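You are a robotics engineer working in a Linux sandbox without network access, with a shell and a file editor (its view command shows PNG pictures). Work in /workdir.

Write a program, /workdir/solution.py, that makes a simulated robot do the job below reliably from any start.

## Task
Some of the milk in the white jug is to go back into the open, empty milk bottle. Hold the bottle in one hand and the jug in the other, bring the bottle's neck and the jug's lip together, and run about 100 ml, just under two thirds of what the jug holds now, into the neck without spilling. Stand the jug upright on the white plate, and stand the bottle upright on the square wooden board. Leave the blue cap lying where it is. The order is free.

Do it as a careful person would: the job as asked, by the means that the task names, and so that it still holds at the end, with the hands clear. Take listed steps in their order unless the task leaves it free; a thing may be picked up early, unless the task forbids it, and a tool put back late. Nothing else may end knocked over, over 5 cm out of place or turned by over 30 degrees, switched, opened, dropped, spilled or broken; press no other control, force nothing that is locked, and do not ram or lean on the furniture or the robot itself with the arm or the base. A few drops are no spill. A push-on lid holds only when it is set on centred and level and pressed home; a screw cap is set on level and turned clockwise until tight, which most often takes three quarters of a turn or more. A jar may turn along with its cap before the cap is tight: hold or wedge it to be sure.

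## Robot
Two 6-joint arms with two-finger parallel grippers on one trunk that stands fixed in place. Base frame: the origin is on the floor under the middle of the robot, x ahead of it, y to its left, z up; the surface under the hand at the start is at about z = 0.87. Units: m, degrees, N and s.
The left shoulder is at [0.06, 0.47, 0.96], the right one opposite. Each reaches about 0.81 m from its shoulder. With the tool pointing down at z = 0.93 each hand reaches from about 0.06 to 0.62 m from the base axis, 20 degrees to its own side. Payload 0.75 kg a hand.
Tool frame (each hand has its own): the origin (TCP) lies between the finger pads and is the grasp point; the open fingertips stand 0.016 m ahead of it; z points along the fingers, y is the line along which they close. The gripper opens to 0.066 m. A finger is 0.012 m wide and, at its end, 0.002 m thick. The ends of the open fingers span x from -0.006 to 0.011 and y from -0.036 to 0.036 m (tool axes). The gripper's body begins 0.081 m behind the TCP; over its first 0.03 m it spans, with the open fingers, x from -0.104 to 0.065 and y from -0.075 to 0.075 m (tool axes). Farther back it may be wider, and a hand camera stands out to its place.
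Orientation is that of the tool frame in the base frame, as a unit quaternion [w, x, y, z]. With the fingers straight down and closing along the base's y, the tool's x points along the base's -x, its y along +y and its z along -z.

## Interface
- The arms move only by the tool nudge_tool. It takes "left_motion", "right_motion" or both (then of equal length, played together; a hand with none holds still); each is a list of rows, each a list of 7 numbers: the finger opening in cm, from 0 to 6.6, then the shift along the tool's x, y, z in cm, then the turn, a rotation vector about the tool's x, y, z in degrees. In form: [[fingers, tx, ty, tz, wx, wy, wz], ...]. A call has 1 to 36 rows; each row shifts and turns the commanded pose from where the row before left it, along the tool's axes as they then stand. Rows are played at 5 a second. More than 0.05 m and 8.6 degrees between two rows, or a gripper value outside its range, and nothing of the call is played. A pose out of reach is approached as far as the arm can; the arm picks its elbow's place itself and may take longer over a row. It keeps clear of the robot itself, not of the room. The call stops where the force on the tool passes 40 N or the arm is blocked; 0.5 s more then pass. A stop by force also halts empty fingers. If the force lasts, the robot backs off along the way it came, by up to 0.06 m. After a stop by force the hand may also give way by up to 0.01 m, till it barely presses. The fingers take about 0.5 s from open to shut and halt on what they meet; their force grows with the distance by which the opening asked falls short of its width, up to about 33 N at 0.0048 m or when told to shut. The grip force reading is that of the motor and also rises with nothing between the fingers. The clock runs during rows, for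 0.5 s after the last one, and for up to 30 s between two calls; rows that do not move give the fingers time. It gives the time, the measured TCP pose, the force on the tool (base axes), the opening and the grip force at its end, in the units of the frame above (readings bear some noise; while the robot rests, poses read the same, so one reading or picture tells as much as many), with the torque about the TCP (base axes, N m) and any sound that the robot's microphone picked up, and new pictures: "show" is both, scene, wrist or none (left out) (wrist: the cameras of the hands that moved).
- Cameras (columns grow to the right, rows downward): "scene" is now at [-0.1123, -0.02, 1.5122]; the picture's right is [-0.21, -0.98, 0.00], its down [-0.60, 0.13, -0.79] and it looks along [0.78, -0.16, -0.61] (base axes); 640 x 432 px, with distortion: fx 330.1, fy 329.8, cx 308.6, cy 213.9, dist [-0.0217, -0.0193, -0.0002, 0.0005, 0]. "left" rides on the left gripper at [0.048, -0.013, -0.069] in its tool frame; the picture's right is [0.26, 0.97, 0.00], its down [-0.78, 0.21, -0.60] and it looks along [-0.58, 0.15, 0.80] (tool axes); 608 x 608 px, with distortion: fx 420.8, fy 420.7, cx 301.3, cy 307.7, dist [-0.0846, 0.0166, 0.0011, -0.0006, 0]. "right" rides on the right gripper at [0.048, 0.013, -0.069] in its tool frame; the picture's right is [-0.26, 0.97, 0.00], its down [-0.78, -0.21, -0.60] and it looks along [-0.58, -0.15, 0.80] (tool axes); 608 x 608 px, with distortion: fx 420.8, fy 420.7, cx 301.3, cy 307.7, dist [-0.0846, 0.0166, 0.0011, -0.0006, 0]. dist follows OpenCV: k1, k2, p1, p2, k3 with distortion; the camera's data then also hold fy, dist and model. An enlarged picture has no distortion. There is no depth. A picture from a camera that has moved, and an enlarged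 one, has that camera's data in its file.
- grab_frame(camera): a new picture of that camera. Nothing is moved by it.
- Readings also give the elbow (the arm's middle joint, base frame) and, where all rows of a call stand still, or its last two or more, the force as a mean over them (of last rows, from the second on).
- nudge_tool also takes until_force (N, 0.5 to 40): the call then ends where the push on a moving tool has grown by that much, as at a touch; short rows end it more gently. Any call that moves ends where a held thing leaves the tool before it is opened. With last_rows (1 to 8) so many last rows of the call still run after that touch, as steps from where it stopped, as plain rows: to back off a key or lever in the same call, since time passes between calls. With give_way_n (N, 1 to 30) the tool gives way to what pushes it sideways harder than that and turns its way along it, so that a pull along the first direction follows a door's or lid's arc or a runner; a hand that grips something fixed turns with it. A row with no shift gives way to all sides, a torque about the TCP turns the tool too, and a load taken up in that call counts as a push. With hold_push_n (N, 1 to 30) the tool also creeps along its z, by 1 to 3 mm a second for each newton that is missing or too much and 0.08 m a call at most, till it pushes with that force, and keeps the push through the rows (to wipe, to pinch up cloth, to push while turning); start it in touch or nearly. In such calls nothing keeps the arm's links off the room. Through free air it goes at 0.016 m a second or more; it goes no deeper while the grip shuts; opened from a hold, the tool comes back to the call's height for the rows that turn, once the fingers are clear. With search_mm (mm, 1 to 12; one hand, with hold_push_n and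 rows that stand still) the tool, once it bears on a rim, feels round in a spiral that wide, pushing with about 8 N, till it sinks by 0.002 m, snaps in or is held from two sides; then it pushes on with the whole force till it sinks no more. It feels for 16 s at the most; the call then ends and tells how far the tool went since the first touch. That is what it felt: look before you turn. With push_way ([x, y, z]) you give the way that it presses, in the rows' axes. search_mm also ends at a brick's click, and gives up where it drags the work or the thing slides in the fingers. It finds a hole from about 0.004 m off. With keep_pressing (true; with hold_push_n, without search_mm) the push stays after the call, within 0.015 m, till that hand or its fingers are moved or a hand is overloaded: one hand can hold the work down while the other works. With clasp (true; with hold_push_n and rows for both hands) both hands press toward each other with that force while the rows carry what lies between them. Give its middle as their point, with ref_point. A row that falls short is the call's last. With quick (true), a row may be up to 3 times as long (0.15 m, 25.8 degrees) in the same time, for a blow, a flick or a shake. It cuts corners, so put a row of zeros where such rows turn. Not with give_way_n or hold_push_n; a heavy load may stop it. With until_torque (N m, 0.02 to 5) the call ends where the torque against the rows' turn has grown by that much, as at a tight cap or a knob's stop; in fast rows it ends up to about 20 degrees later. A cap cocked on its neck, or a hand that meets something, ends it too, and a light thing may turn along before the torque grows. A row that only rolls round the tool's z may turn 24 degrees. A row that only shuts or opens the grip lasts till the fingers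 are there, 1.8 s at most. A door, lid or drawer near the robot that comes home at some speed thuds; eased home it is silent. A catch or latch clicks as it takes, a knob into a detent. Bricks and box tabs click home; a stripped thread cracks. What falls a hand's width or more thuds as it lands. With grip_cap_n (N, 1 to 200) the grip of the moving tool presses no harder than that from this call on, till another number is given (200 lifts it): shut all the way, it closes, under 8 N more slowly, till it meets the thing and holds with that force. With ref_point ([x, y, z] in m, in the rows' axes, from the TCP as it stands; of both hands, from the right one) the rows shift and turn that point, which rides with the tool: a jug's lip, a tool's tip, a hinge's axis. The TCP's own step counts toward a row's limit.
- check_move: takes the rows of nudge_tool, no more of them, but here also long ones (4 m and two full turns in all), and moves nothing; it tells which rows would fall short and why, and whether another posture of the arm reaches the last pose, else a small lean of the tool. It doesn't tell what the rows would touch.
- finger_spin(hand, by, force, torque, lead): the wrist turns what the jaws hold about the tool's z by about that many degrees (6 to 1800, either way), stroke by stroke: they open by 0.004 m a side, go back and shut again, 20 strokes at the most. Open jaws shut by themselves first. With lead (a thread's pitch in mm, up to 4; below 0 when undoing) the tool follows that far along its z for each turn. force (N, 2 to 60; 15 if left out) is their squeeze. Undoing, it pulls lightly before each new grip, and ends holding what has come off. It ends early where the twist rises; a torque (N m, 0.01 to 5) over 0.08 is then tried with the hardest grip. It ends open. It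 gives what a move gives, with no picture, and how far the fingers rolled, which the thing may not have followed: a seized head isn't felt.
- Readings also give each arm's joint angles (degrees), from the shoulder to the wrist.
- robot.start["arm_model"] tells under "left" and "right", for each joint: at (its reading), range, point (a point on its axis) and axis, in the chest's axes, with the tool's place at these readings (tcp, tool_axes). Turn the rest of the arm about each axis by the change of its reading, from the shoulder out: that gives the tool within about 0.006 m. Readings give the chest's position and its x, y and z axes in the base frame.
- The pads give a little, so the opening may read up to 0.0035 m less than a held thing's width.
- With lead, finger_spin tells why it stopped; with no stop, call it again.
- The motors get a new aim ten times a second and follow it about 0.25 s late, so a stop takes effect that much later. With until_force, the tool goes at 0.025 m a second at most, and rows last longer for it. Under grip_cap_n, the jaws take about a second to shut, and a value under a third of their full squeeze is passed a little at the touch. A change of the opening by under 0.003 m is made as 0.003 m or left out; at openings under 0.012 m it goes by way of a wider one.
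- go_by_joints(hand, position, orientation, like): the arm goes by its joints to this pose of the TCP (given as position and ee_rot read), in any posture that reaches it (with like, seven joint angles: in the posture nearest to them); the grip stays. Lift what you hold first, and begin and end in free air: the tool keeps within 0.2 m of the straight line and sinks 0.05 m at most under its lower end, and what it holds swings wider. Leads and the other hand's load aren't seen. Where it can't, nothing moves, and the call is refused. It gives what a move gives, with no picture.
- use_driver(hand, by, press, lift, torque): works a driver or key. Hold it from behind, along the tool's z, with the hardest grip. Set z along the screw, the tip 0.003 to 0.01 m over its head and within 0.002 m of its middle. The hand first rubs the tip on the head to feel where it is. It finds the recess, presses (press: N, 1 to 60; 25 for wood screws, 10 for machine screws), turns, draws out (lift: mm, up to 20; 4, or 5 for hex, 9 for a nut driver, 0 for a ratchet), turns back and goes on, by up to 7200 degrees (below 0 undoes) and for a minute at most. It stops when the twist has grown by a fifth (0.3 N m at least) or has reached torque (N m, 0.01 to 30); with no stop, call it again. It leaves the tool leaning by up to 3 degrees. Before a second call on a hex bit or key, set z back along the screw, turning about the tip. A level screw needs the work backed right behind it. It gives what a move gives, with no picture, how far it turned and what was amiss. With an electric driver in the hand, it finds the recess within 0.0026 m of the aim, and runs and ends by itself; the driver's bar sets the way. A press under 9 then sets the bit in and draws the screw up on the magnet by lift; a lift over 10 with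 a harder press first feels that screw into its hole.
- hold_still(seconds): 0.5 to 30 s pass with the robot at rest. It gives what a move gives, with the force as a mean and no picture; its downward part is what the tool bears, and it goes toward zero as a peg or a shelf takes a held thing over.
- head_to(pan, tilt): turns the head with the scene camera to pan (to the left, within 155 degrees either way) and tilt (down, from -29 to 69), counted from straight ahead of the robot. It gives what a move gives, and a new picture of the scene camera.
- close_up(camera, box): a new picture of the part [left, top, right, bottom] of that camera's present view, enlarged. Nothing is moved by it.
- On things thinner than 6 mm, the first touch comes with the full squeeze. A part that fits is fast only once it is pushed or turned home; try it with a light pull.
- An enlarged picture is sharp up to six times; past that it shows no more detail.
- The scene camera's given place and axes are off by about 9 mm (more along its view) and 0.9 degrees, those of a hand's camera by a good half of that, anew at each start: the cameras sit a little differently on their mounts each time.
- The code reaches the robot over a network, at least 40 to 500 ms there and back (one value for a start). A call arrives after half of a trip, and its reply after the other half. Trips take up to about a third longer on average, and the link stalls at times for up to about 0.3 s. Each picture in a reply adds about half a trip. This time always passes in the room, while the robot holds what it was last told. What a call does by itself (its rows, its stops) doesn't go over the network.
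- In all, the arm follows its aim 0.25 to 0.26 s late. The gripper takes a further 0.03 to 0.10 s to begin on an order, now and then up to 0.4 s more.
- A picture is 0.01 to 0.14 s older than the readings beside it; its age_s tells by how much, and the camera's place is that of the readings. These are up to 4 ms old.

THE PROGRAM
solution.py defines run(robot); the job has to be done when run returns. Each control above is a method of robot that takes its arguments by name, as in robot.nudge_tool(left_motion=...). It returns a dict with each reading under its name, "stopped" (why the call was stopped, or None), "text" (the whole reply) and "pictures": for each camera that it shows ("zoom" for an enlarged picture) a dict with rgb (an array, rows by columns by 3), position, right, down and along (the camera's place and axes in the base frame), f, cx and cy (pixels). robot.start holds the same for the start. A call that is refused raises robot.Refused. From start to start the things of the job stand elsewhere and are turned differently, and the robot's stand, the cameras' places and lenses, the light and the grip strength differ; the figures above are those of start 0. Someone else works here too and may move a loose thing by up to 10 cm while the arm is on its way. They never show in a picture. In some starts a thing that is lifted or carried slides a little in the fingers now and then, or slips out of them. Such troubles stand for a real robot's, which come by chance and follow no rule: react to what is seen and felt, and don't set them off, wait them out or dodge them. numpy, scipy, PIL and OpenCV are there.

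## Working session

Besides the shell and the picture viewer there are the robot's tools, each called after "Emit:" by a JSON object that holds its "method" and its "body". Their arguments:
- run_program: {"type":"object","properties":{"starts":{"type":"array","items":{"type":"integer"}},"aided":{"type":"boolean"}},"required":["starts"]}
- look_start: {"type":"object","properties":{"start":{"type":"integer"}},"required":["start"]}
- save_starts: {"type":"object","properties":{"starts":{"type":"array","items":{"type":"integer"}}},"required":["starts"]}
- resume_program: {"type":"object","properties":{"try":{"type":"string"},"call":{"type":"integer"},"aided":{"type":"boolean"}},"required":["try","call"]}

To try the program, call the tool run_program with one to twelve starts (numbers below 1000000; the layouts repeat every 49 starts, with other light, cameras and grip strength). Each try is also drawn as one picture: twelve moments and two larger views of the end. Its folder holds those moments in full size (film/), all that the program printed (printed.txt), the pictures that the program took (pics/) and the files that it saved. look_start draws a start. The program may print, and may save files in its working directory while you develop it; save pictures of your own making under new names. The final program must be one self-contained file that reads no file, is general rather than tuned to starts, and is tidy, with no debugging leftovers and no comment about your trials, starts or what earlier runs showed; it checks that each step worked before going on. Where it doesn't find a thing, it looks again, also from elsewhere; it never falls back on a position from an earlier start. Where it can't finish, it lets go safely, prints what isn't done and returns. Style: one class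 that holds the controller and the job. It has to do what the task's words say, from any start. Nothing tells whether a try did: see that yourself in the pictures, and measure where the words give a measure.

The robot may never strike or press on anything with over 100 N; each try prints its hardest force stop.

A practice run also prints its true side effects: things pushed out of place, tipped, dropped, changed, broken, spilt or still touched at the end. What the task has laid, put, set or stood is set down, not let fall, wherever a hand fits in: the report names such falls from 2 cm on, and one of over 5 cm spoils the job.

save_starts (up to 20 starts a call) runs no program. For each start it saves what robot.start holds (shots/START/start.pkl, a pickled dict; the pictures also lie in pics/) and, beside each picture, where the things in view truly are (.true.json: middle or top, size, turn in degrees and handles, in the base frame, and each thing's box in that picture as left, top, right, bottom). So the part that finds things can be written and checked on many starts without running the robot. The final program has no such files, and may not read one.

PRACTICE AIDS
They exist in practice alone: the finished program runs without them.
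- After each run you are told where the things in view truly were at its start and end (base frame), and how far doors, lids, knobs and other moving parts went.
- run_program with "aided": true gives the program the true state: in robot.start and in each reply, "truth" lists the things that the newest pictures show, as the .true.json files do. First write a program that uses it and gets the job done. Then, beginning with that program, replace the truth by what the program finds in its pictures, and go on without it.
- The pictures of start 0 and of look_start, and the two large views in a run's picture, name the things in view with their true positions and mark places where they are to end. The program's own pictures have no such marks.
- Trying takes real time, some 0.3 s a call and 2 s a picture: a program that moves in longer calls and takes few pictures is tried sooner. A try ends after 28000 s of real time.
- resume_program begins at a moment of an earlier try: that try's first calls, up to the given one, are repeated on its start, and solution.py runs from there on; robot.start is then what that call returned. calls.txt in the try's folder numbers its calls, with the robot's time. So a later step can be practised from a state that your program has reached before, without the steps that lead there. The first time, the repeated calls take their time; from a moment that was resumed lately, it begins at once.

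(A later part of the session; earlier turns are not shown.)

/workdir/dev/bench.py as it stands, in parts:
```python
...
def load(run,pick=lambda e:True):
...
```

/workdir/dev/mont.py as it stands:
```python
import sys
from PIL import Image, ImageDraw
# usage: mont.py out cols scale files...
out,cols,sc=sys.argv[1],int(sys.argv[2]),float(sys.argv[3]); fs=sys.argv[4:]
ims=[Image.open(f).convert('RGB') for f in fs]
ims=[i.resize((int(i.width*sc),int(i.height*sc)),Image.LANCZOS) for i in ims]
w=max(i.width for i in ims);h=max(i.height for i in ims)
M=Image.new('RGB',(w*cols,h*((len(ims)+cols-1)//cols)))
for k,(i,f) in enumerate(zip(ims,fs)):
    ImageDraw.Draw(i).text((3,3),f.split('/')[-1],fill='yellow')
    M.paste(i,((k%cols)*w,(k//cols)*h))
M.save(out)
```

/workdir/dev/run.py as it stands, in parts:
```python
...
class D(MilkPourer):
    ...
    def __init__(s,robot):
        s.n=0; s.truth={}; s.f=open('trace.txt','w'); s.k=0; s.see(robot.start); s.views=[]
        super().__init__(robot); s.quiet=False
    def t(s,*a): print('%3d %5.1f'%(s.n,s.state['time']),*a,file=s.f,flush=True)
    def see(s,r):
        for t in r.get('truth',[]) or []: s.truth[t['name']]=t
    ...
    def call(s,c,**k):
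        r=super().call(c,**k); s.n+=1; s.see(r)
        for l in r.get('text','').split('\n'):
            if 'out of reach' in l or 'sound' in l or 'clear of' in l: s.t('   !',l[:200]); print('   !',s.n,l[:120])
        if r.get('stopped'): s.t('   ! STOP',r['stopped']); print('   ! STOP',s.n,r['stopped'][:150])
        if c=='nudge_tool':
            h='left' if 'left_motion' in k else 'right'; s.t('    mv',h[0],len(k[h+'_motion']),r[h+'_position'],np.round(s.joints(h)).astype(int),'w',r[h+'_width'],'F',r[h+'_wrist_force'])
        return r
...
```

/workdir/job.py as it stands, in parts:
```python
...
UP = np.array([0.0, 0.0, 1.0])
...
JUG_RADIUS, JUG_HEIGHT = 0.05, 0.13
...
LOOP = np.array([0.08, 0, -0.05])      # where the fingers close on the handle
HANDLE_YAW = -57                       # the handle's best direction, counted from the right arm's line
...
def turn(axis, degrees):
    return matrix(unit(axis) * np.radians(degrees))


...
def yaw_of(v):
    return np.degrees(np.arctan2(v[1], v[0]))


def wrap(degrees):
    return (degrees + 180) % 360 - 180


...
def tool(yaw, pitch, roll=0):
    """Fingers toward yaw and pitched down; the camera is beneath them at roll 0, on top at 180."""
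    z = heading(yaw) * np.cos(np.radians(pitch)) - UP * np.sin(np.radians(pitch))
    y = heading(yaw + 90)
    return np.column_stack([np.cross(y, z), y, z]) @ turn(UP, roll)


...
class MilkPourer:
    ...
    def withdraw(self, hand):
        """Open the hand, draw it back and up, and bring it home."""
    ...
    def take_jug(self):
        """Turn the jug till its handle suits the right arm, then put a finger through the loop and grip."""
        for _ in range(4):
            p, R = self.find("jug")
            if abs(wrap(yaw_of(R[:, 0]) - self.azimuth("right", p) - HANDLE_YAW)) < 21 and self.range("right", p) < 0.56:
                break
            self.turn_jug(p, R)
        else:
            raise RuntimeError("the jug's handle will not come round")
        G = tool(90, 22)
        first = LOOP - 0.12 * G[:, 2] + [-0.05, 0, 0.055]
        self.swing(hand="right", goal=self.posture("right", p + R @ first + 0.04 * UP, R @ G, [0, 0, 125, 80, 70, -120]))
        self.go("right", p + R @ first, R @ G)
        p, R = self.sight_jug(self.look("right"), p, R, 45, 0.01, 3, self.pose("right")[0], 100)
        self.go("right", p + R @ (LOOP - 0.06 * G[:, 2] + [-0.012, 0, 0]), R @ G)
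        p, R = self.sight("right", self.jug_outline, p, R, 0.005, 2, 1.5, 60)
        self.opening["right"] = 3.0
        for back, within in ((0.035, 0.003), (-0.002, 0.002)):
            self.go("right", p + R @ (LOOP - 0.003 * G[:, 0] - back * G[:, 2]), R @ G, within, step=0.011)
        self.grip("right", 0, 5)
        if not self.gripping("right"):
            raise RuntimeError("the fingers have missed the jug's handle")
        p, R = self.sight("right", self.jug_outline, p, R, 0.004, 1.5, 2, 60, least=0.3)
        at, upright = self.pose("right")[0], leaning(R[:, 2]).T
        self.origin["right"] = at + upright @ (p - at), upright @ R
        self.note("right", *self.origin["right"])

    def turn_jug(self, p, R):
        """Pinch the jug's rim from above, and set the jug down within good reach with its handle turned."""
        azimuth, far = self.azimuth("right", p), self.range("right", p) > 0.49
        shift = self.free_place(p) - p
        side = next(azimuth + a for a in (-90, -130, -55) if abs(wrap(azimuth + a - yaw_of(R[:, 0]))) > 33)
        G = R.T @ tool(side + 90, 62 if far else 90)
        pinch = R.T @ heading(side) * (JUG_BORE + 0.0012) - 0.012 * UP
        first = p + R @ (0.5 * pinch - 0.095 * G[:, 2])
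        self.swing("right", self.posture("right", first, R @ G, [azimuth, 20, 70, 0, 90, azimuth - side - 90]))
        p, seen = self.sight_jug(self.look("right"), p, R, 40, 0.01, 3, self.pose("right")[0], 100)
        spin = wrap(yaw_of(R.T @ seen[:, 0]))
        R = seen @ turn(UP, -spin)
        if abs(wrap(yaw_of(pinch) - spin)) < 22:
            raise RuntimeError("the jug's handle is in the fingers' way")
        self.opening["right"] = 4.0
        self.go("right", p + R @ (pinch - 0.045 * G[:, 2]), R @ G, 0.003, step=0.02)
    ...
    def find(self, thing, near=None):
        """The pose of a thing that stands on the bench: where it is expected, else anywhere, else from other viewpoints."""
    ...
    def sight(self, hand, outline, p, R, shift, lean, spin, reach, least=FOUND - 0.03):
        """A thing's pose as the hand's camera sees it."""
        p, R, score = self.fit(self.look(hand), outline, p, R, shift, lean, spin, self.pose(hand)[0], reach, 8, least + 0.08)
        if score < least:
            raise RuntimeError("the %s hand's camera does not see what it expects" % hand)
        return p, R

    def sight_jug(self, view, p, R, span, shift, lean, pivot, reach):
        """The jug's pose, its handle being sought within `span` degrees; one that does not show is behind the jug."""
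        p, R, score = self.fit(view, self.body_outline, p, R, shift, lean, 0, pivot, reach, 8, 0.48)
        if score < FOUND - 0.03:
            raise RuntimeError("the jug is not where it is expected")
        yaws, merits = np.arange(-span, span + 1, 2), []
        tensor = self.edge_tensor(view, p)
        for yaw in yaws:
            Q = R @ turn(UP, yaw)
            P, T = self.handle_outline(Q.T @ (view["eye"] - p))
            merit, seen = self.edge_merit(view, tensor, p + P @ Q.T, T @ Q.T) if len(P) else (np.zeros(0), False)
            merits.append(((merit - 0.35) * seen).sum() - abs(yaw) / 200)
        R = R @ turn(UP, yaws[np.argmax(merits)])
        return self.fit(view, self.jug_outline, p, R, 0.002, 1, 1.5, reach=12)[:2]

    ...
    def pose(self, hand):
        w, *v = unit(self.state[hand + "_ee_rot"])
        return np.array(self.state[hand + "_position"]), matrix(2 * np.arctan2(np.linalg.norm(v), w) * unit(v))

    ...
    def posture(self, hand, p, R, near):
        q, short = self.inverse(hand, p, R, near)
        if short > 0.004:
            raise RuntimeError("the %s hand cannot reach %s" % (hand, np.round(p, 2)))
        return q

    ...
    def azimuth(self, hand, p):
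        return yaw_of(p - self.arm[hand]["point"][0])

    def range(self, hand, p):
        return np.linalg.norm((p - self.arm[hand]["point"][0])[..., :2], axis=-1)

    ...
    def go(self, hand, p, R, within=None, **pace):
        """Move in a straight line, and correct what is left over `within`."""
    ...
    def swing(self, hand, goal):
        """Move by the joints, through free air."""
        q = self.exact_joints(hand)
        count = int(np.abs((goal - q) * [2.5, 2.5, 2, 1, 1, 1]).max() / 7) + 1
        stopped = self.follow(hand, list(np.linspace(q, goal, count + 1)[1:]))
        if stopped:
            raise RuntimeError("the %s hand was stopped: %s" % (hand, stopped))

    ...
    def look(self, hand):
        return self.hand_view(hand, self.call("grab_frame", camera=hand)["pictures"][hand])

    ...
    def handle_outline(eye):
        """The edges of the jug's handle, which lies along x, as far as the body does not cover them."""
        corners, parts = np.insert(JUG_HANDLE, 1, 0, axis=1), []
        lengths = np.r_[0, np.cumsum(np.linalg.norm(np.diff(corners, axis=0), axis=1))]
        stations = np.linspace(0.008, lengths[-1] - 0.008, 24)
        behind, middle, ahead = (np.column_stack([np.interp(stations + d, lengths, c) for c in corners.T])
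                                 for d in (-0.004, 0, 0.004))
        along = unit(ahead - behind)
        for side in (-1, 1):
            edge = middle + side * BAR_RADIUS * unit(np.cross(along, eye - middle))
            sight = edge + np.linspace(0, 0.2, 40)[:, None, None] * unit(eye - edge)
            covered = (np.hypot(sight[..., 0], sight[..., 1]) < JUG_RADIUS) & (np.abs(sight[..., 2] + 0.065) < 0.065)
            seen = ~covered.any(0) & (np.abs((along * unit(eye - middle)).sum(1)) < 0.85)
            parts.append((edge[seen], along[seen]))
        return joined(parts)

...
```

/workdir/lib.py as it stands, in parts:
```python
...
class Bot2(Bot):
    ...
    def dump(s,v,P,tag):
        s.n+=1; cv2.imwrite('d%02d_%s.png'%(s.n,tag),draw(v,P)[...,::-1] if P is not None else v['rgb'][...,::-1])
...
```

View /workdir/dev/v.png

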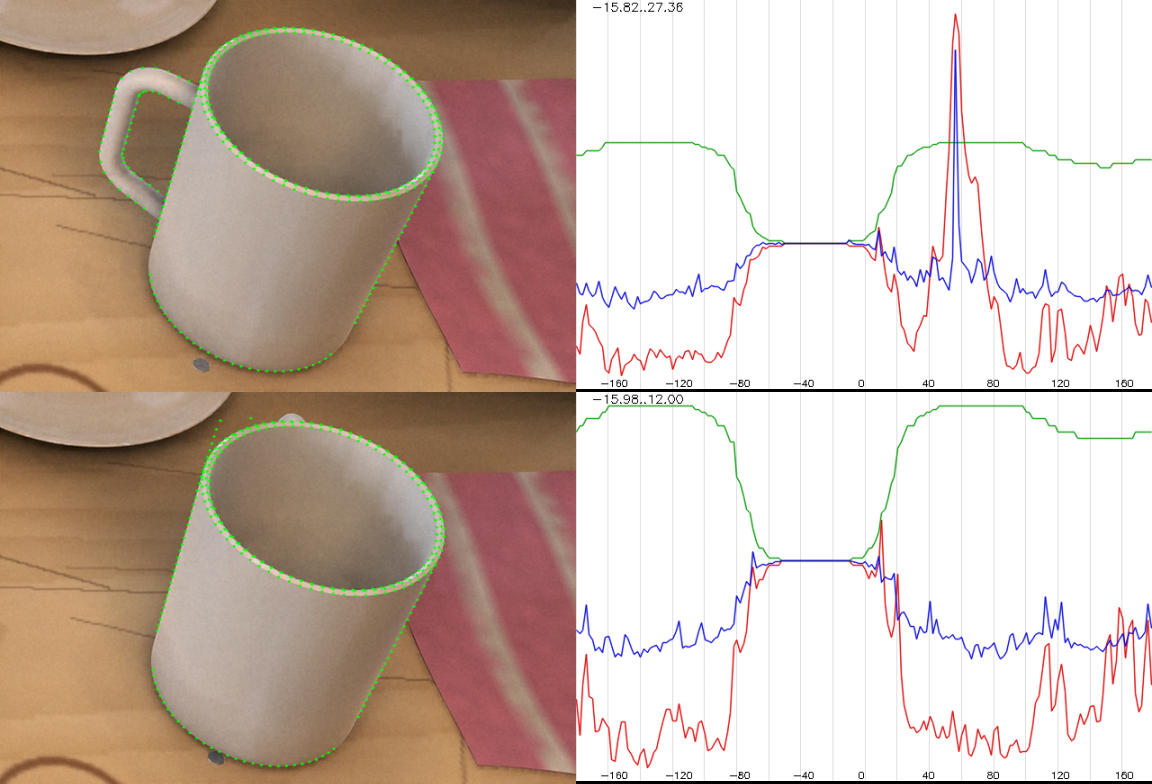

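```bash
cd /workdir; python - <<'E'
s=open('job.py').read()
s=s.replace("covered = (np.hypot(sight[..., 0], sight[..., 1]) < JUG_RADIUS) & (np.abs(sight[..., 2] + 0.065) < 0.065)",
"covered = (np.hypot(sight[..., 0], sight[..., 1]) < JUG_RADIUS + 0.002) & (np.abs(sight[..., 2] + 0.065) < 0.067)")
s=s.replace("merits.append(((merit - 0.35) * seen).sum() - abs(yaw) / 200)","merits.append(((merit - 0.35) * seen).sum() - 2 * np.any(seen) - abs(yaw) / 200)")
old=s[s.index("        for _ in range(4):\n            p, R = self.find(\"jug\")"):s.index("        self.go(\"right\", p + R @ (LOOP - 0.06")]
new='''        G = tool(90, 22)
        for _ in range(4):
            p, R = self.find("jug")
            if self.suits(p, R, 21):
                first = p + R @ (LOOP - 0.12 * G[:, 2] + [-0.05, 0, 0.055])
                self.swing("right", self.posture("right", first + 0.04 * UP, R @ G, [0, 0, 125, 80, 70, -120]))
                self.go("right", first, R @ G)
                p, R = self.sight_jug(self.look("right"), p, R, 46, 0.01, 3, self.pose("right")[0], 100)
                if self.suits(p, R, 29):
                    break
                self.withdraw("right")
            self.turn_jug(p, turn(UP, yaw_of(R[:, 0])))
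        else:
            raise RuntimeError("the jug's handle will not come round")
'''
s=s.replace(old,new)
s=s.replace('''    def turn_jug(self, p, R):''','''    def suits(self, p, R, slack):
        return abs(wrap(yaw_of(R[:, 0]) - self.azimuth("right", p) - HANDLE_YAW)) < slack and self.range("right", p) < 0.52 + slack / 1000

    def turn_jug(self, p, R):''')
s=s.replace("first = p + R @ (0.5 * pinch - 0.095 * G[:, 2])","first = p + R @ (0.5 * pinch - 0.095 * G[:, 2] + 0.025 * G[:, 0])")
s=s.replace("reach, 8, least + 0.08)","reach, 8, 0.55)").replace("pivot, reach, 8, 0.48)","pivot, reach, 8, 0.52)")
open('job.py','w').write(s)
E
```

```text
(no output)
```

Emit:
{"method": "run_program", "body": {"starts": [0], "aided": true}}

```text
start 0: the program ran to its end; ended at 200 s after 224 calls; force stops 0; side effects: none; picture: runs/023_start0/film.png
truly, at the start (base frame, m): milk bottle middle [0.485, -0.002, 0.991], turned 132.0 degrees; plastic water jug middle [0.352, -0.271, 0.935], turned 56.0 degrees; side plate middle [0.58, -0.233, 0.88], turned 93.0 degrees; veneered panel middle [0.473, 0.248, 0.879], turned -70.0 degrees; dish cloth middle [0.382, -0.468, 0.871], its own corners [[0.476, -0.567, 0.871], [0.482, -0.379, 0.871], [0.294, -0.372, 0.871], [0.288, -0.56, 0.871]], 100% lying open; sandwich press switch middle [0.529, 0.49, 0.898], turned to -7.0 degrees (shut -7.0, open 7.0); packet of digestives middle [0.569, -0.48, 0.903], turned -100.0 degrees; sandwich press plate middle [0.643, 0.6, 0.963], turned to -0.0 degrees (shut 0.0, open 100.0)
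truly, at the end (base frame, m): milk bottle middle [0.491, -0.007, 0.991], turned 135.0 degrees; plastic water jug middle [0.353, -0.303, 0.935], turned -20.0 degrees; side plate middle [0.58, -0.233, 0.88], turned 93.0 degrees; veneered panel middle [0.473, 0.248, 0.879], turned -70.0 degrees; dish cloth middle [0.382, -0.468, 0.871], its own corners [[0.476, -0.567, 0.871], [0.482, -0.379, 0.871], [0.294, -0.372, 0.871], [0.288, -0.56, 0.871]], 100% lying open; sandwich press switch middle [0.529, 0.49, 0.898], turned to -7.0 degrees (shut -7.0, open 7.0); packet of digestives middle [0.569, -0.48, 0.903], turned -100.0 degrees; sandwich press plate middle [0.643, 0.6, 0.963], turned to -0.0 degrees (shut 0.0, open 100.0)
truly, parts that move: sandwich press switch turns from -7 (shut) to 7 (open) degrees: -7 at the start, -7 to -7 on the way, -7 at the end; sandwich press plate turns from 0 (shut) to 100 (open) degrees: -0 at the start, -0 to -0 on the way, -0 at the end; radio volume knob turns from 0 (shut) to 270 (open) degrees: 0 at the start, 0 to 0 on the way, 0 at the end; radio tuning knob turns from 0 (shut) to 270 (open) degrees: 0 at the start, 0 to 0 on the way, 0 at the end
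full 174
Poured 100 of 274 ml.
Trouble: the board is not to be seen
Trouble: the board is not to be seen
Trouble: the board is not to be seen
Trouble: the board is not to be seen
Trouble: the board is not to be seen
Trouble: the board is not to be seen
Trouble: the board is not to be seen
Trouble: the board is not to be seen
Trouble: the board is not to be seen
Not done: stand the bottle on the board; stand the jug on the plate
```

```bash
cd /workdir; awk '$1<=92' runs/023_start0/trace.txt | grep -v " mv " | cut -c1-150 | sed 's/  */ /g'; python dev/mont.py dev/v.png 3 0.7 $(ls runs/023_start0/f*board.jpg | head -3) $(ls runs/023_start0/pics/*scene.png | tail -7 | head -3)
```

```text
 0 0.0 recover
 0 0.0 withdraw left
 0 0.0 withdraw right
 0 0.0 pour
 0 0.0 take_jug
 0 0.0 find jug
 2 1.7 fit0 find body 0.62 [ 0.3497 -0.2812 0.9961] d [ 1.7 -1.2 -3.9] tilt 0.2 yaw 149 T [0.352, -0.271, 0.935] 56.0 0
 2 1.7 fit1 sight_jug body 0.62 [ 0.3497 -0.2812 0.9961] d [ 0. -0. -0.] tilt 0.2 yaw -31 T [0.352, -0.271, 0.935] 56.0 0
 2 1.7 fit2 sight_jug jug 0.62 [ 0.3497 -0.2811 0.9961] d [-0. 0. 0.] tilt 0.2 yaw 56 T [0.352, -0.271, 0.935] 56.0 0
 2 1.7 turn_jug
 2 1.7 find bottle
 4 1.7 fit3 find neck 0.73 [0.4823 0.0068 1.1098] d [ 2.3 -1.2 -0.2] tilt 0.2 yaw -180 T [0.485, -0.002, 0.991] 132.0 0
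 6 5.5 fit4 sight_jug body 0.52 [ 0.3425 -0.2767 1.0042] d [-0.6 1.5 4.2] tilt 3.2 yaw 58 T [0.352, -0.271, 0.935] 56.0 0
 6 5.5 fit5 sight_jug jug 0.51 [ 0.3425 -0.2767 1.0042] d [-0. -0. 0.] tilt 3.2 yaw 60 T [0.352, -0.271, 0.935] 56.0 0
 8 7.9 fit6 sight body 0.58 [ 0.3431 -0.2775 1.005 ] d [ 0.6 -0.8 0.9] tilt 3.1 yaw 56 T [0.352, -0.271, 0.935] 56.0 0
 16 19.2 withdraw right
 20 27.3 find jug
 22 27.3 fit7 find body 0.60 [ 0.3437 -0.2709 1. ] d [-4.3 1.1 -0. ] tilt 0.0 yaw 149 T [0.359, -0.286, 0.935] -23.0 0
 22 27.3 fit8 sight_jug body 0.60 [ 0.3436 -0.2709 1. ] d [-0. 0. 0.] tilt 0.0 yaw -31 T [0.359, -0.286, 0.935] -23.0 0
 22 27.3 fit9 sight_jug jug 0.60 [ 0.3436 -0.2709 1. ] d [-0. 0. 0.] tilt 0.0 yaw -31 T [0.359, -0.286, 0.935] -23.0 0
 25 32.4 fit10 sight_jug body 0.63 [ 0.3524 -0.2917 1.008 ] d [ 8.8 -20.7 8. ] tilt 3.8 yaw -33 T [0.359, -0.286, 0.935] -23.0 0
 25 32.4 fit11 sight_jug jug 0.62 [ 0.3524 -0.2916 1.008 ] d [ 0. 0. -0.] tilt 3.8 yaw -29 T [0.359, -0.286, 0.935] -23.0 0
 27 34.0 fit12 sight jug 0.42 [ 0.353 -0.2913 1.0049] d [ 0.6 0.3 -3.1] tilt 4.0 yaw -28 T [0.359, -0.286, 0.935] -23.0 0
 31 38.7 fit13 sight jug 0.53 [ 0.3556 -0.2899 1.0053] d [2.6 1.5 0.3] tilt 4.1 yaw -27 T [0.364, -0.288, 0.935] -23.0 0
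 31 38.7 take_bottle
 31 38.7 find bottle
 33 38.7 fit14 find neck 0.72 [0.4822 0.0068 1.1098] d [ 2.2 -1.2 -0.2] tilt 0.2 yaw -180 T [0.485, -0.002, 0.991] 132.0 0
 36 49.1 fit15 sight neck 0.61 [0.4876 0.0086 1.096 ] d [ 5.3 1.8 -13.8] tilt 2.2 yaw 1 T [0.485, -0.002, 0.991] 132.0 0
 38 50.7 fit16 sight neck 0.68 [0.4937 0.0149 1.1022] d [6.2 6.3 6.2] tilt 2.6 yaw 2 T [0.485, -0.002, 0.991] 132.0 0
 40 52.0 fit17 sight neck 0.69 [0.4938 0.013 1.1043] d [ 0. -1.8 2.2] tilt 2.6 yaw -0 T [0.485, -0.002, 0.991] 132.0 0
 43 55.1 fit18 sight neck 0.74 [0.495 0.014 1.1055] d [1.2 1. 1.2] tilt 3.0 yaw 0 T [0.486, -0.001, 0.992] 132.0 0
 43 55.1 jug_aside
 46 58.6 fit19 watch_jug jug 0.67 [ 0.4151 -0.3169 1.0494] d [ 7.4 21.8 -9.7] tilt 1.7 yaw -20 T [0.431, -0.332, 0.985] -14.0 2
 50 63.0 fit20 track_neck neck 0.24 [ 0.3912 -0.0996 1.1392] d [ 0.5 -0.5 1.1] tilt 0.6 yaw -11 T [0.385, -0.114, 1.011] 124.0 0
 50 63.0 fit21 track_neck neck 0.32 [ 0.3892 -0.0937 1.1384] d [-1.4 5.4 0.3] tilt 5.2 yaw -12 T [0.385, -0.114, 1.011] 124.0 0
 54 69.9 fit22 watch_jug jug 0.66 [ 0.4563 -0.1183 1.2082] d [ 2.7 -1.9 -11.2] tilt 42.9 yaw -9 T [0.513, -0.139, 1.173] -1.0 43
 54 69.9 gauge
 57 73.6 fit23 watch_jug tilted 0.58 [ 0.4169 -0.1146 1.2154] d [-2.6 -2.1 -2.5] tilt 55.0 yaw -17 T [0.481, -0.129, 1.194] 3.0 55
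 57 73.6 edge 15.0 sharp 0.024 V 174.0
 60 76.3 fit24 watch_jug tilted 0.62 [ 0.4234 -0.1114 1.2182] d [3. 0.2 1.8] tilt 52.9 yaw -5 T [0.486, -0.127, 1.194] 11.0 53
 60 76.3 edge 17.0 sharp 0.025 V 173.8
 60 76.3 run_out 69.18839283054315 79.0444801205429
 62 78.7 fit25 track_neck neck 0.23 [ 0.3908 -0.0993 1.1416] d [-0.1 -0.2 0.5] tilt 1.1 yaw -11 T [0.386, -0.115, 1.014] 124.0 0
 62 78.7 fit26 track_neck neck 0.25 [ 0.392 -0.1044 1.1409] d [ 1.1 -5.3 -0.2] tilt 0.9 yaw -11 T [0.386, -0.115, 1.014] 124.0 0
 62 78.7 fit27 track_lip jug 0.59 [ 0.4068 -0.1051 1.2055] d [-6.8 -3.7 0.2] tilt 61.4 yaw -9 T [0.464, -0.123, 1.193] 12.0 62
 62 78.7 lip True [ 6.6 4.6 21.9] tilt 61.2
 64 80.2 fit28 track_neck neck 0.20 [ 0.3908 -0.0991 1.1413] d [-0.3 0.2 0.1] tilt 0.3 yaw -11 T [0.386, -0.115, 1.014] 124.0 0
 64 80.2 fit29 track_neck neck 0.27 [ 0.3923 -0.1046 1.1411] d [ 1.3 -5.3 -0.1] tilt 1.0 yaw -11 T [0.386, -0.115, 1.014] 124.0 0
 64 80.2 fit30 track_lip jug 0.57 [ 0.4085 -0.1001 1.2033] d [-1. 0.9 -0. ] tilt 64.3 yaw -8 T [0.467, -0.118, 1.194] 14.0 64
 64 80.2 lip True [ 3.6 -0.7 18.4] tilt 63.9
 65 81.5 gauge
 68 84.0 fit31 watch_jug tilted 0.58 [ 0.4284 -0.108 1.2159] d [ 6.4 5. -1.4] tilt 54.5 yaw -7 T [0.492, -0.123, 1.194] 9.0 55
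 68 84.0 edge 15.6 sharp 0.026 V 174.7
 71 86.3 fit32 watch_jug tilted 0.62 [ 0.4223 -0.1129 1.2159] d [-0.2 -0.2 0.1] tilt 53.0 yaw -12 T [0.485, -0.128, 1.192] 8.0 53
 71 86.3 edge 17.0 sharp 0.033 V 174.0
 71 86.3 jug_aside
 76 94.7 fit33 watch_jug jug 0.67 [ 0.4207 -0.3304 1.0707] d [11.9 6.2 6.6] tilt 4.5 yaw -19 T [0.437, -0.347, 1.006] -9.0 5
 76 94.7 stand_bottle
 76 94.7 find board
 78 94.7 fit34 find board 0.25 [0.728 0.1264 0.8822] d [-4. 6.4 -5.8] tilt 0.3 yaw 0 T [0.473, 0.248, 0.879] -70.0 0
 79 94.7 fit35 find board 0.27 [0.7676 0.1254 0.886 ] d [-0.4 5.4 -2. ] tilt 0.3 yaw 0 T [0.473, 0.248, 0.879] -70.0 0
 80 94.7 fit36 find board 0.28 [0.686 0.1259 0.8833] d [-6. 5.9 -4.7] tilt 0.4 yaw 0 T [0.473, 0.248, 0.879] -70.0 0
 82 97.2 fit37 find board 0.25 [0.5919 0.3763 0.8873] d [-0.1 -3.7 -0.7] tilt 0.2 yaw 18 T [0.473, 0.248, 0.879] -70.0 0
 83 97.2 fit38 find board 0.16 [ 0.7465 -0.2985 0.8895] d [-1.5 -2.5 1.5] tilt 0.1 yaw 55 T [0.473, 0.248, 0.879] -70.0 0
 84 97.2 fit39 find board 0.21 [0.7346 0.4264 0.8845] d [-1.4 2.4 -3.5] tilt 0.1 yaw 10 T [0.473, 0.248, 0.879] -70.0 0
 86 99.8 fit40 find board 0.27 [0.72 0.1243 0.8877] d [ 0. -3.7 -0.3] tilt 0.3 yaw 0 T [0.473, 0.248, 0.879] -70.0 0
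 87 99.8 fit41 find board 0.30 [0.6908 0.1262 0.8819] d [-1.2 -1.8 -6.1] tilt 0.3 yaw 0 T [0.473, 0.248, 0.879] -70.0 0
 88 99.8 fit42 find board 0.27 [0.7542 0.1219 0.895 ] d [ 6.2 -6.1 7. ] tilt 0.1 yaw 90 T [0.473, 0.248, 0.879] -70.0 0
 89 102.1 EXC find the board is not to be seen
 89 102.1 EXC stand_bottle the board is not to be seen
 89 102.1 recover
 89 102.1 jug_aside
 91 103.1 fit43 watch_jug jug 0.67 [ 0.4074 -0.3371 1.063 ] d [ 0.2 -1.3 -0.1] tilt 0.3 yaw -18 T [0.424, -0.348, 0.998] -8.0 0
 91 103.1 stand_bottle
 91 103.1 find board
```

View /workdir/dev/v.png

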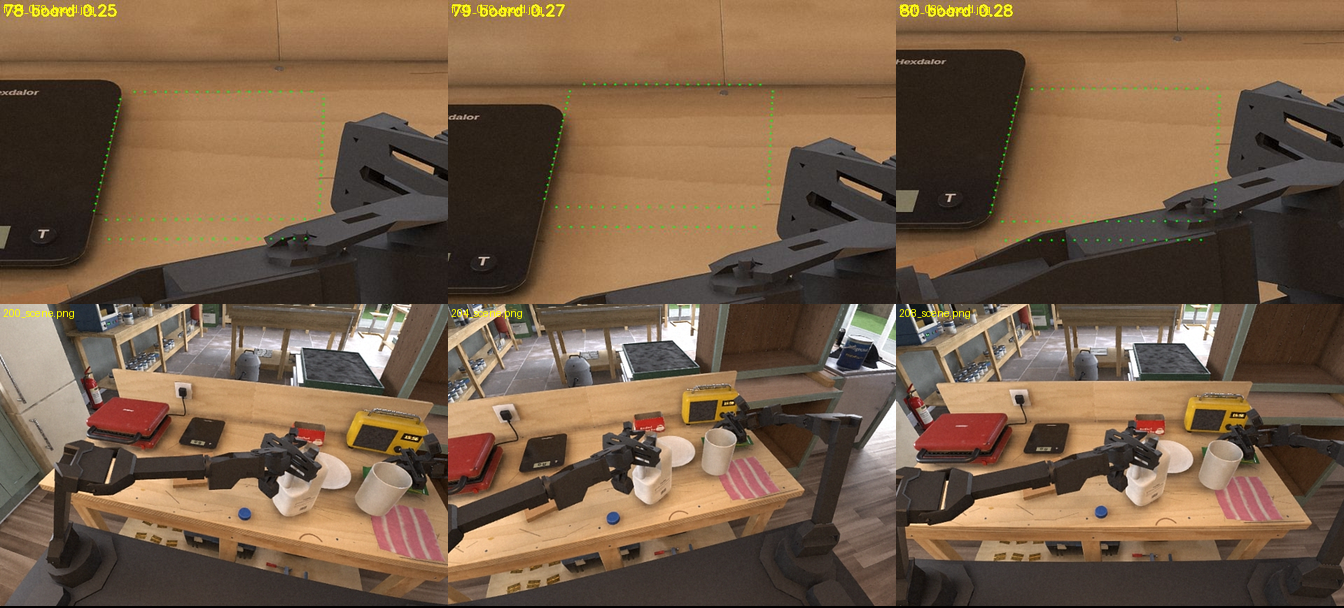

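```bash
cd /workdir/runs/023_start0; python ../../dev/mont.py ../../dev/v.png 4 0.62 f018* f020* f021* f027* f022* f023* f024* f032*; awk '$1>=40 && $1<=50' trace.txt | grep " mv " | cut -c1-130
```

```text
 41  53.2     mv l 3 [0.4875, 0.0173, 1.0939] [ 54  19  85 -80  25 -91] w 0.0659 F [-12.7, 14.0, -1.6]
 42  55.1     mv l 6 [0.4878, 0.0166, 1.0947] [ 54  19  85 -80  25 -91] w 0.0401 F [0.0, -2.2, 0.0]
 44  56.8     mv r 5 [0.4211, -0.3233, 1.0121] [  -4   -4  130   84   60 -117] w 0.008 F [1.3, 1.3, -13.0]
 45  58.6     mv r 6 [0.4949, -0.3546, 1.0053] [  -9   14  107   75   73 -113] w 0.008 F [-12.7, 4.2, -3.4]
 47  60.1     mv l 4 [0.4769, 0.0264, 1.1252] [  55   15   85  -71   26 -100] w 0.0346 F [7.0, -7.2, -5.8]
 48  62.3     mv l 8 [0.3845, -0.0949, 1.1269] [  68   24   70  -63   31 -110] w 0.0346 F [-6.2, 20.7, -6.3]
 49  63.0     mv l 1 [0.3846, -0.0951, 1.1271] [  68   24   70  -63   31 -110] w 0.0346 F [-3.1, 10.5, -7.0]
```

View /workdir/dev/v.png

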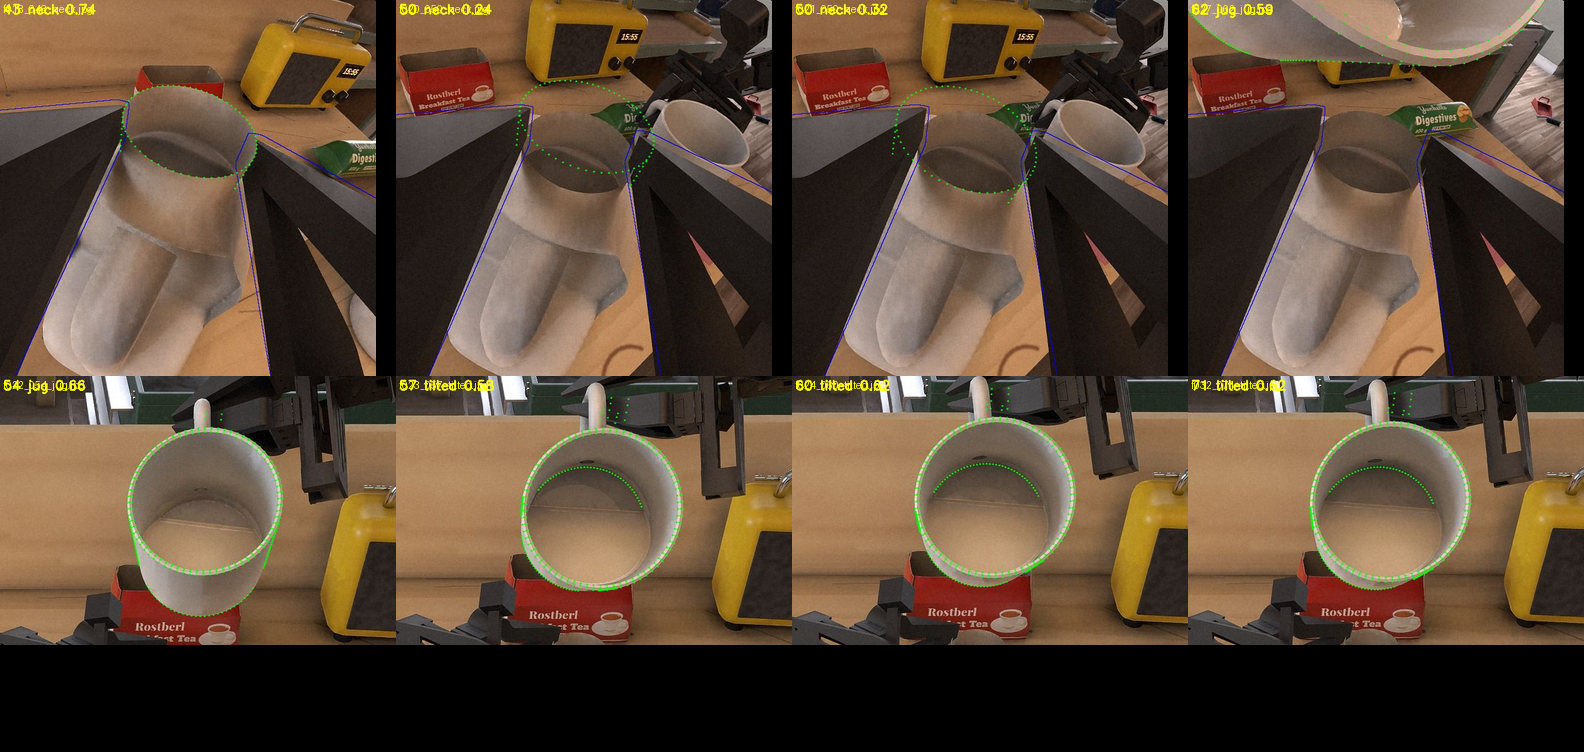

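```bash
cd /workdir; python - <<'E'
s=open('dev/run.py').read()
s=s.replace("s.views=[]\n","s.views=[]; s.log=[robot.start]\n").replace("r=super().call(c,**k); s.n+=1; s.see(r)","r=super().call(c,**k); s.n+=1; s.see(r); s.log.append(r)")
s=s[:s.index("def go(")]+'''class Replay:
    "answers the first calls from a recorded try, the later ones from the robot"
    def __init__(s,robot,run,n):
        s.robot=robot; s.log=pickle.load(open('/workdir/runs/%s/log.pkl'%run,'rb'))[:n+1]; s.start=s.log.pop(0); s.Refused=robot.Refused
    def __getattr__(s,c): return lambda **k: s.log.pop(0) if s.log else getattr(s.robot,c)(**k)
def go(robot,dry=False,replay=None,cls=None):
    D.dry=dry; d=(cls or D)(Replay(robot,*replay) if replay else robot)
    try: d.run()
    finally: pickle.dump(d.views,open('views.pkl','wb')); pickle.dump(d.log,open('log.pkl','wb'))
'''
open('dev/run.py','w').write(s)
E
cat > solution.py <<'E'
import numpy as np
def run(robot):
    P=lambda r:print(r['time'],r['left_position'],r['left_width'],r['left_gripper_force'],[t['centre'] for t in r.get('truth',[]) if t['name']=='milk bottle'])
    P(robot.start)
    P(robot.nudge_tool(left_motion=[[0,0,0,0,0,0,0]]*2,show='wrist'))
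    P(robot.nudge_tool(left_motion=[[0,0,0,0,0,0,0]]*5,show='wrist'))
    for k in range(4): P(robot.nudge_tool(left_motion=[[0,0.5,0,-0.15,0,0,0]]*2,show='wrist'))
    P(robot.nudge_tool(left_motion=[[0,0,0,0,0,0,0]]*10,show='wrist'))
E
```

```text
(no output)
```

Emit:
{"method": "resume_program", "body": {"try": "023_start0", "call": 42, "aided": true}}

```text
start 0: the program ran to its end; ended at 65 s after 7 calls; force stops 0; side effects: milk is still touched; water jug is still touched; picture: runs/024_start0/film.png
truly, at the start (base frame, m): milk bottle middle [0.485, -0.002, 0.991], turned 132.0 degrees; plastic water jug middle [0.352, -0.271, 0.935], turned 56.0 degrees; side plate middle [0.58, -0.233, 0.88], turned 93.0 degrees; veneered panel middle [0.473, 0.248, 0.879], turned -70.0 degrees; dish cloth middle [0.382, -0.468, 0.871], its own corners [[0.476, -0.567, 0.871], [0.482, -0.379, 0.871], [0.294, -0.372, 0.871], [0.288, -0.56, 0.871]], 100% lying open; sandwich press switch middle [0.529, 0.49, 0.898], turned to -7.0 degrees (shut -7.0, open 7.0); packet of digestives middle [0.569, -0.48, 0.903], turned -100.0 degrees; sandwich press plate middle [0.643, 0.6, 0.963], turned to -0.0 degrees (shut 0.0, open 100.0)
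truly, at the end (base frame, m): milk bottle middle [0.487, 0.0, 1.01], turned 133.0 degrees; plastic water jug middle [0.363, -0.288, 0.935], turned -23.0 degrees; side plate middle [0.58, -0.233, 0.88], turned 93.0 degrees; veneered panel middle [0.473, 0.248, 0.879], turned -70.0 degrees; dish cloth middle [0.382, -0.468, 0.871], its own corners [[0.476, -0.567, 0.871], [0.482, -0.379, 0.871], [0.294, -0.372, 0.871], [0.288, -0.56, 0.871]], 100% lying open; packet of digestives middle [0.569, -0.48, 0.903], turned -100.0 degrees; lid middle [0.32, 0.03, 0.877], turned 90.0 degrees; radio volume knob middle [0.726, -0.528, 0.926], turned to 0.0 degrees (shut 0.0, open 270.0); tea box middle [0.77, -0.179, 0.909], turned -90.0 degrees; radio middle [0.782, -0.481, 0.966], turned -95.0 degrees; radio tuning knob middle [0.722, -0.575, 0.926], turned to 0.0 degrees (shut 0.0, open 270.0); kitchen scale middle [0.71, 0.28, 0.879], turned -90.0 degrees
truly, parts that move: sandwich press switch turns from -7 (shut) to 7 (open) degrees: -7 at the start, -7 to -7 on the way, -7 at the end; sandwich press plate turns from 0 (shut) to 100 (open) degrees: -0 at the start, -0 to -0 on the way, -0 at the end; radio volume knob turns from 0 (shut) to 270 (open) degrees: 0 at the start, 0 to 0 on the way, 0 at the end; radio tuning knob turns from 0 (shut) to 270 (open) degrees: 0 at the start, 0 to 0 on the way, 0 at the end; kitchen scale tare button slides from 0 (shut) to 2 (open) mm: -0 at the start, -0 to -0 on the way, -0 at the end
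55.1 [0.4879, 0.0166, 1.095] 0.0401 15.0 [[0.486, -0.001, 0.992]]
56.1 [0.4879, 0.0166, 1.0952] 0.0395 14.6 [[0.486, -0.001, 0.992]]
57.7 [0.4878, 0.0166, 1.0954] 0.0393 13.6 [[0.485, -0.001, 0.992]]
59.2 [0.4871, 0.0157, 1.0966] 0.0376 13.5 [[0.485, -0.001, 0.992]]
60.8 [0.4878, 0.0163, 1.1001] 0.0346 14.5 [[0.486, 0.0, 0.993]]
61.8 [0.4882, 0.0155, 1.1058] 0.0346 14.6 [[0.486, 0.001, 0.998]]
62.8 [0.4893, 0.0147, 1.1151] 0.0346 14.1 [[0.487, 0.0, 1.008]]
65.3 [0.4894, 0.0147, 1.1169] 0.0346 14.4 [[0.487, 0.0, 1.01]]
```

```bash
cd /workdir; python dev/mont.py dev/v.png 4 0.62 $(ls runs/024_start0/pics/*left.png | tail -7) runs/023_start0/f017*
```

```text
(no output)
```

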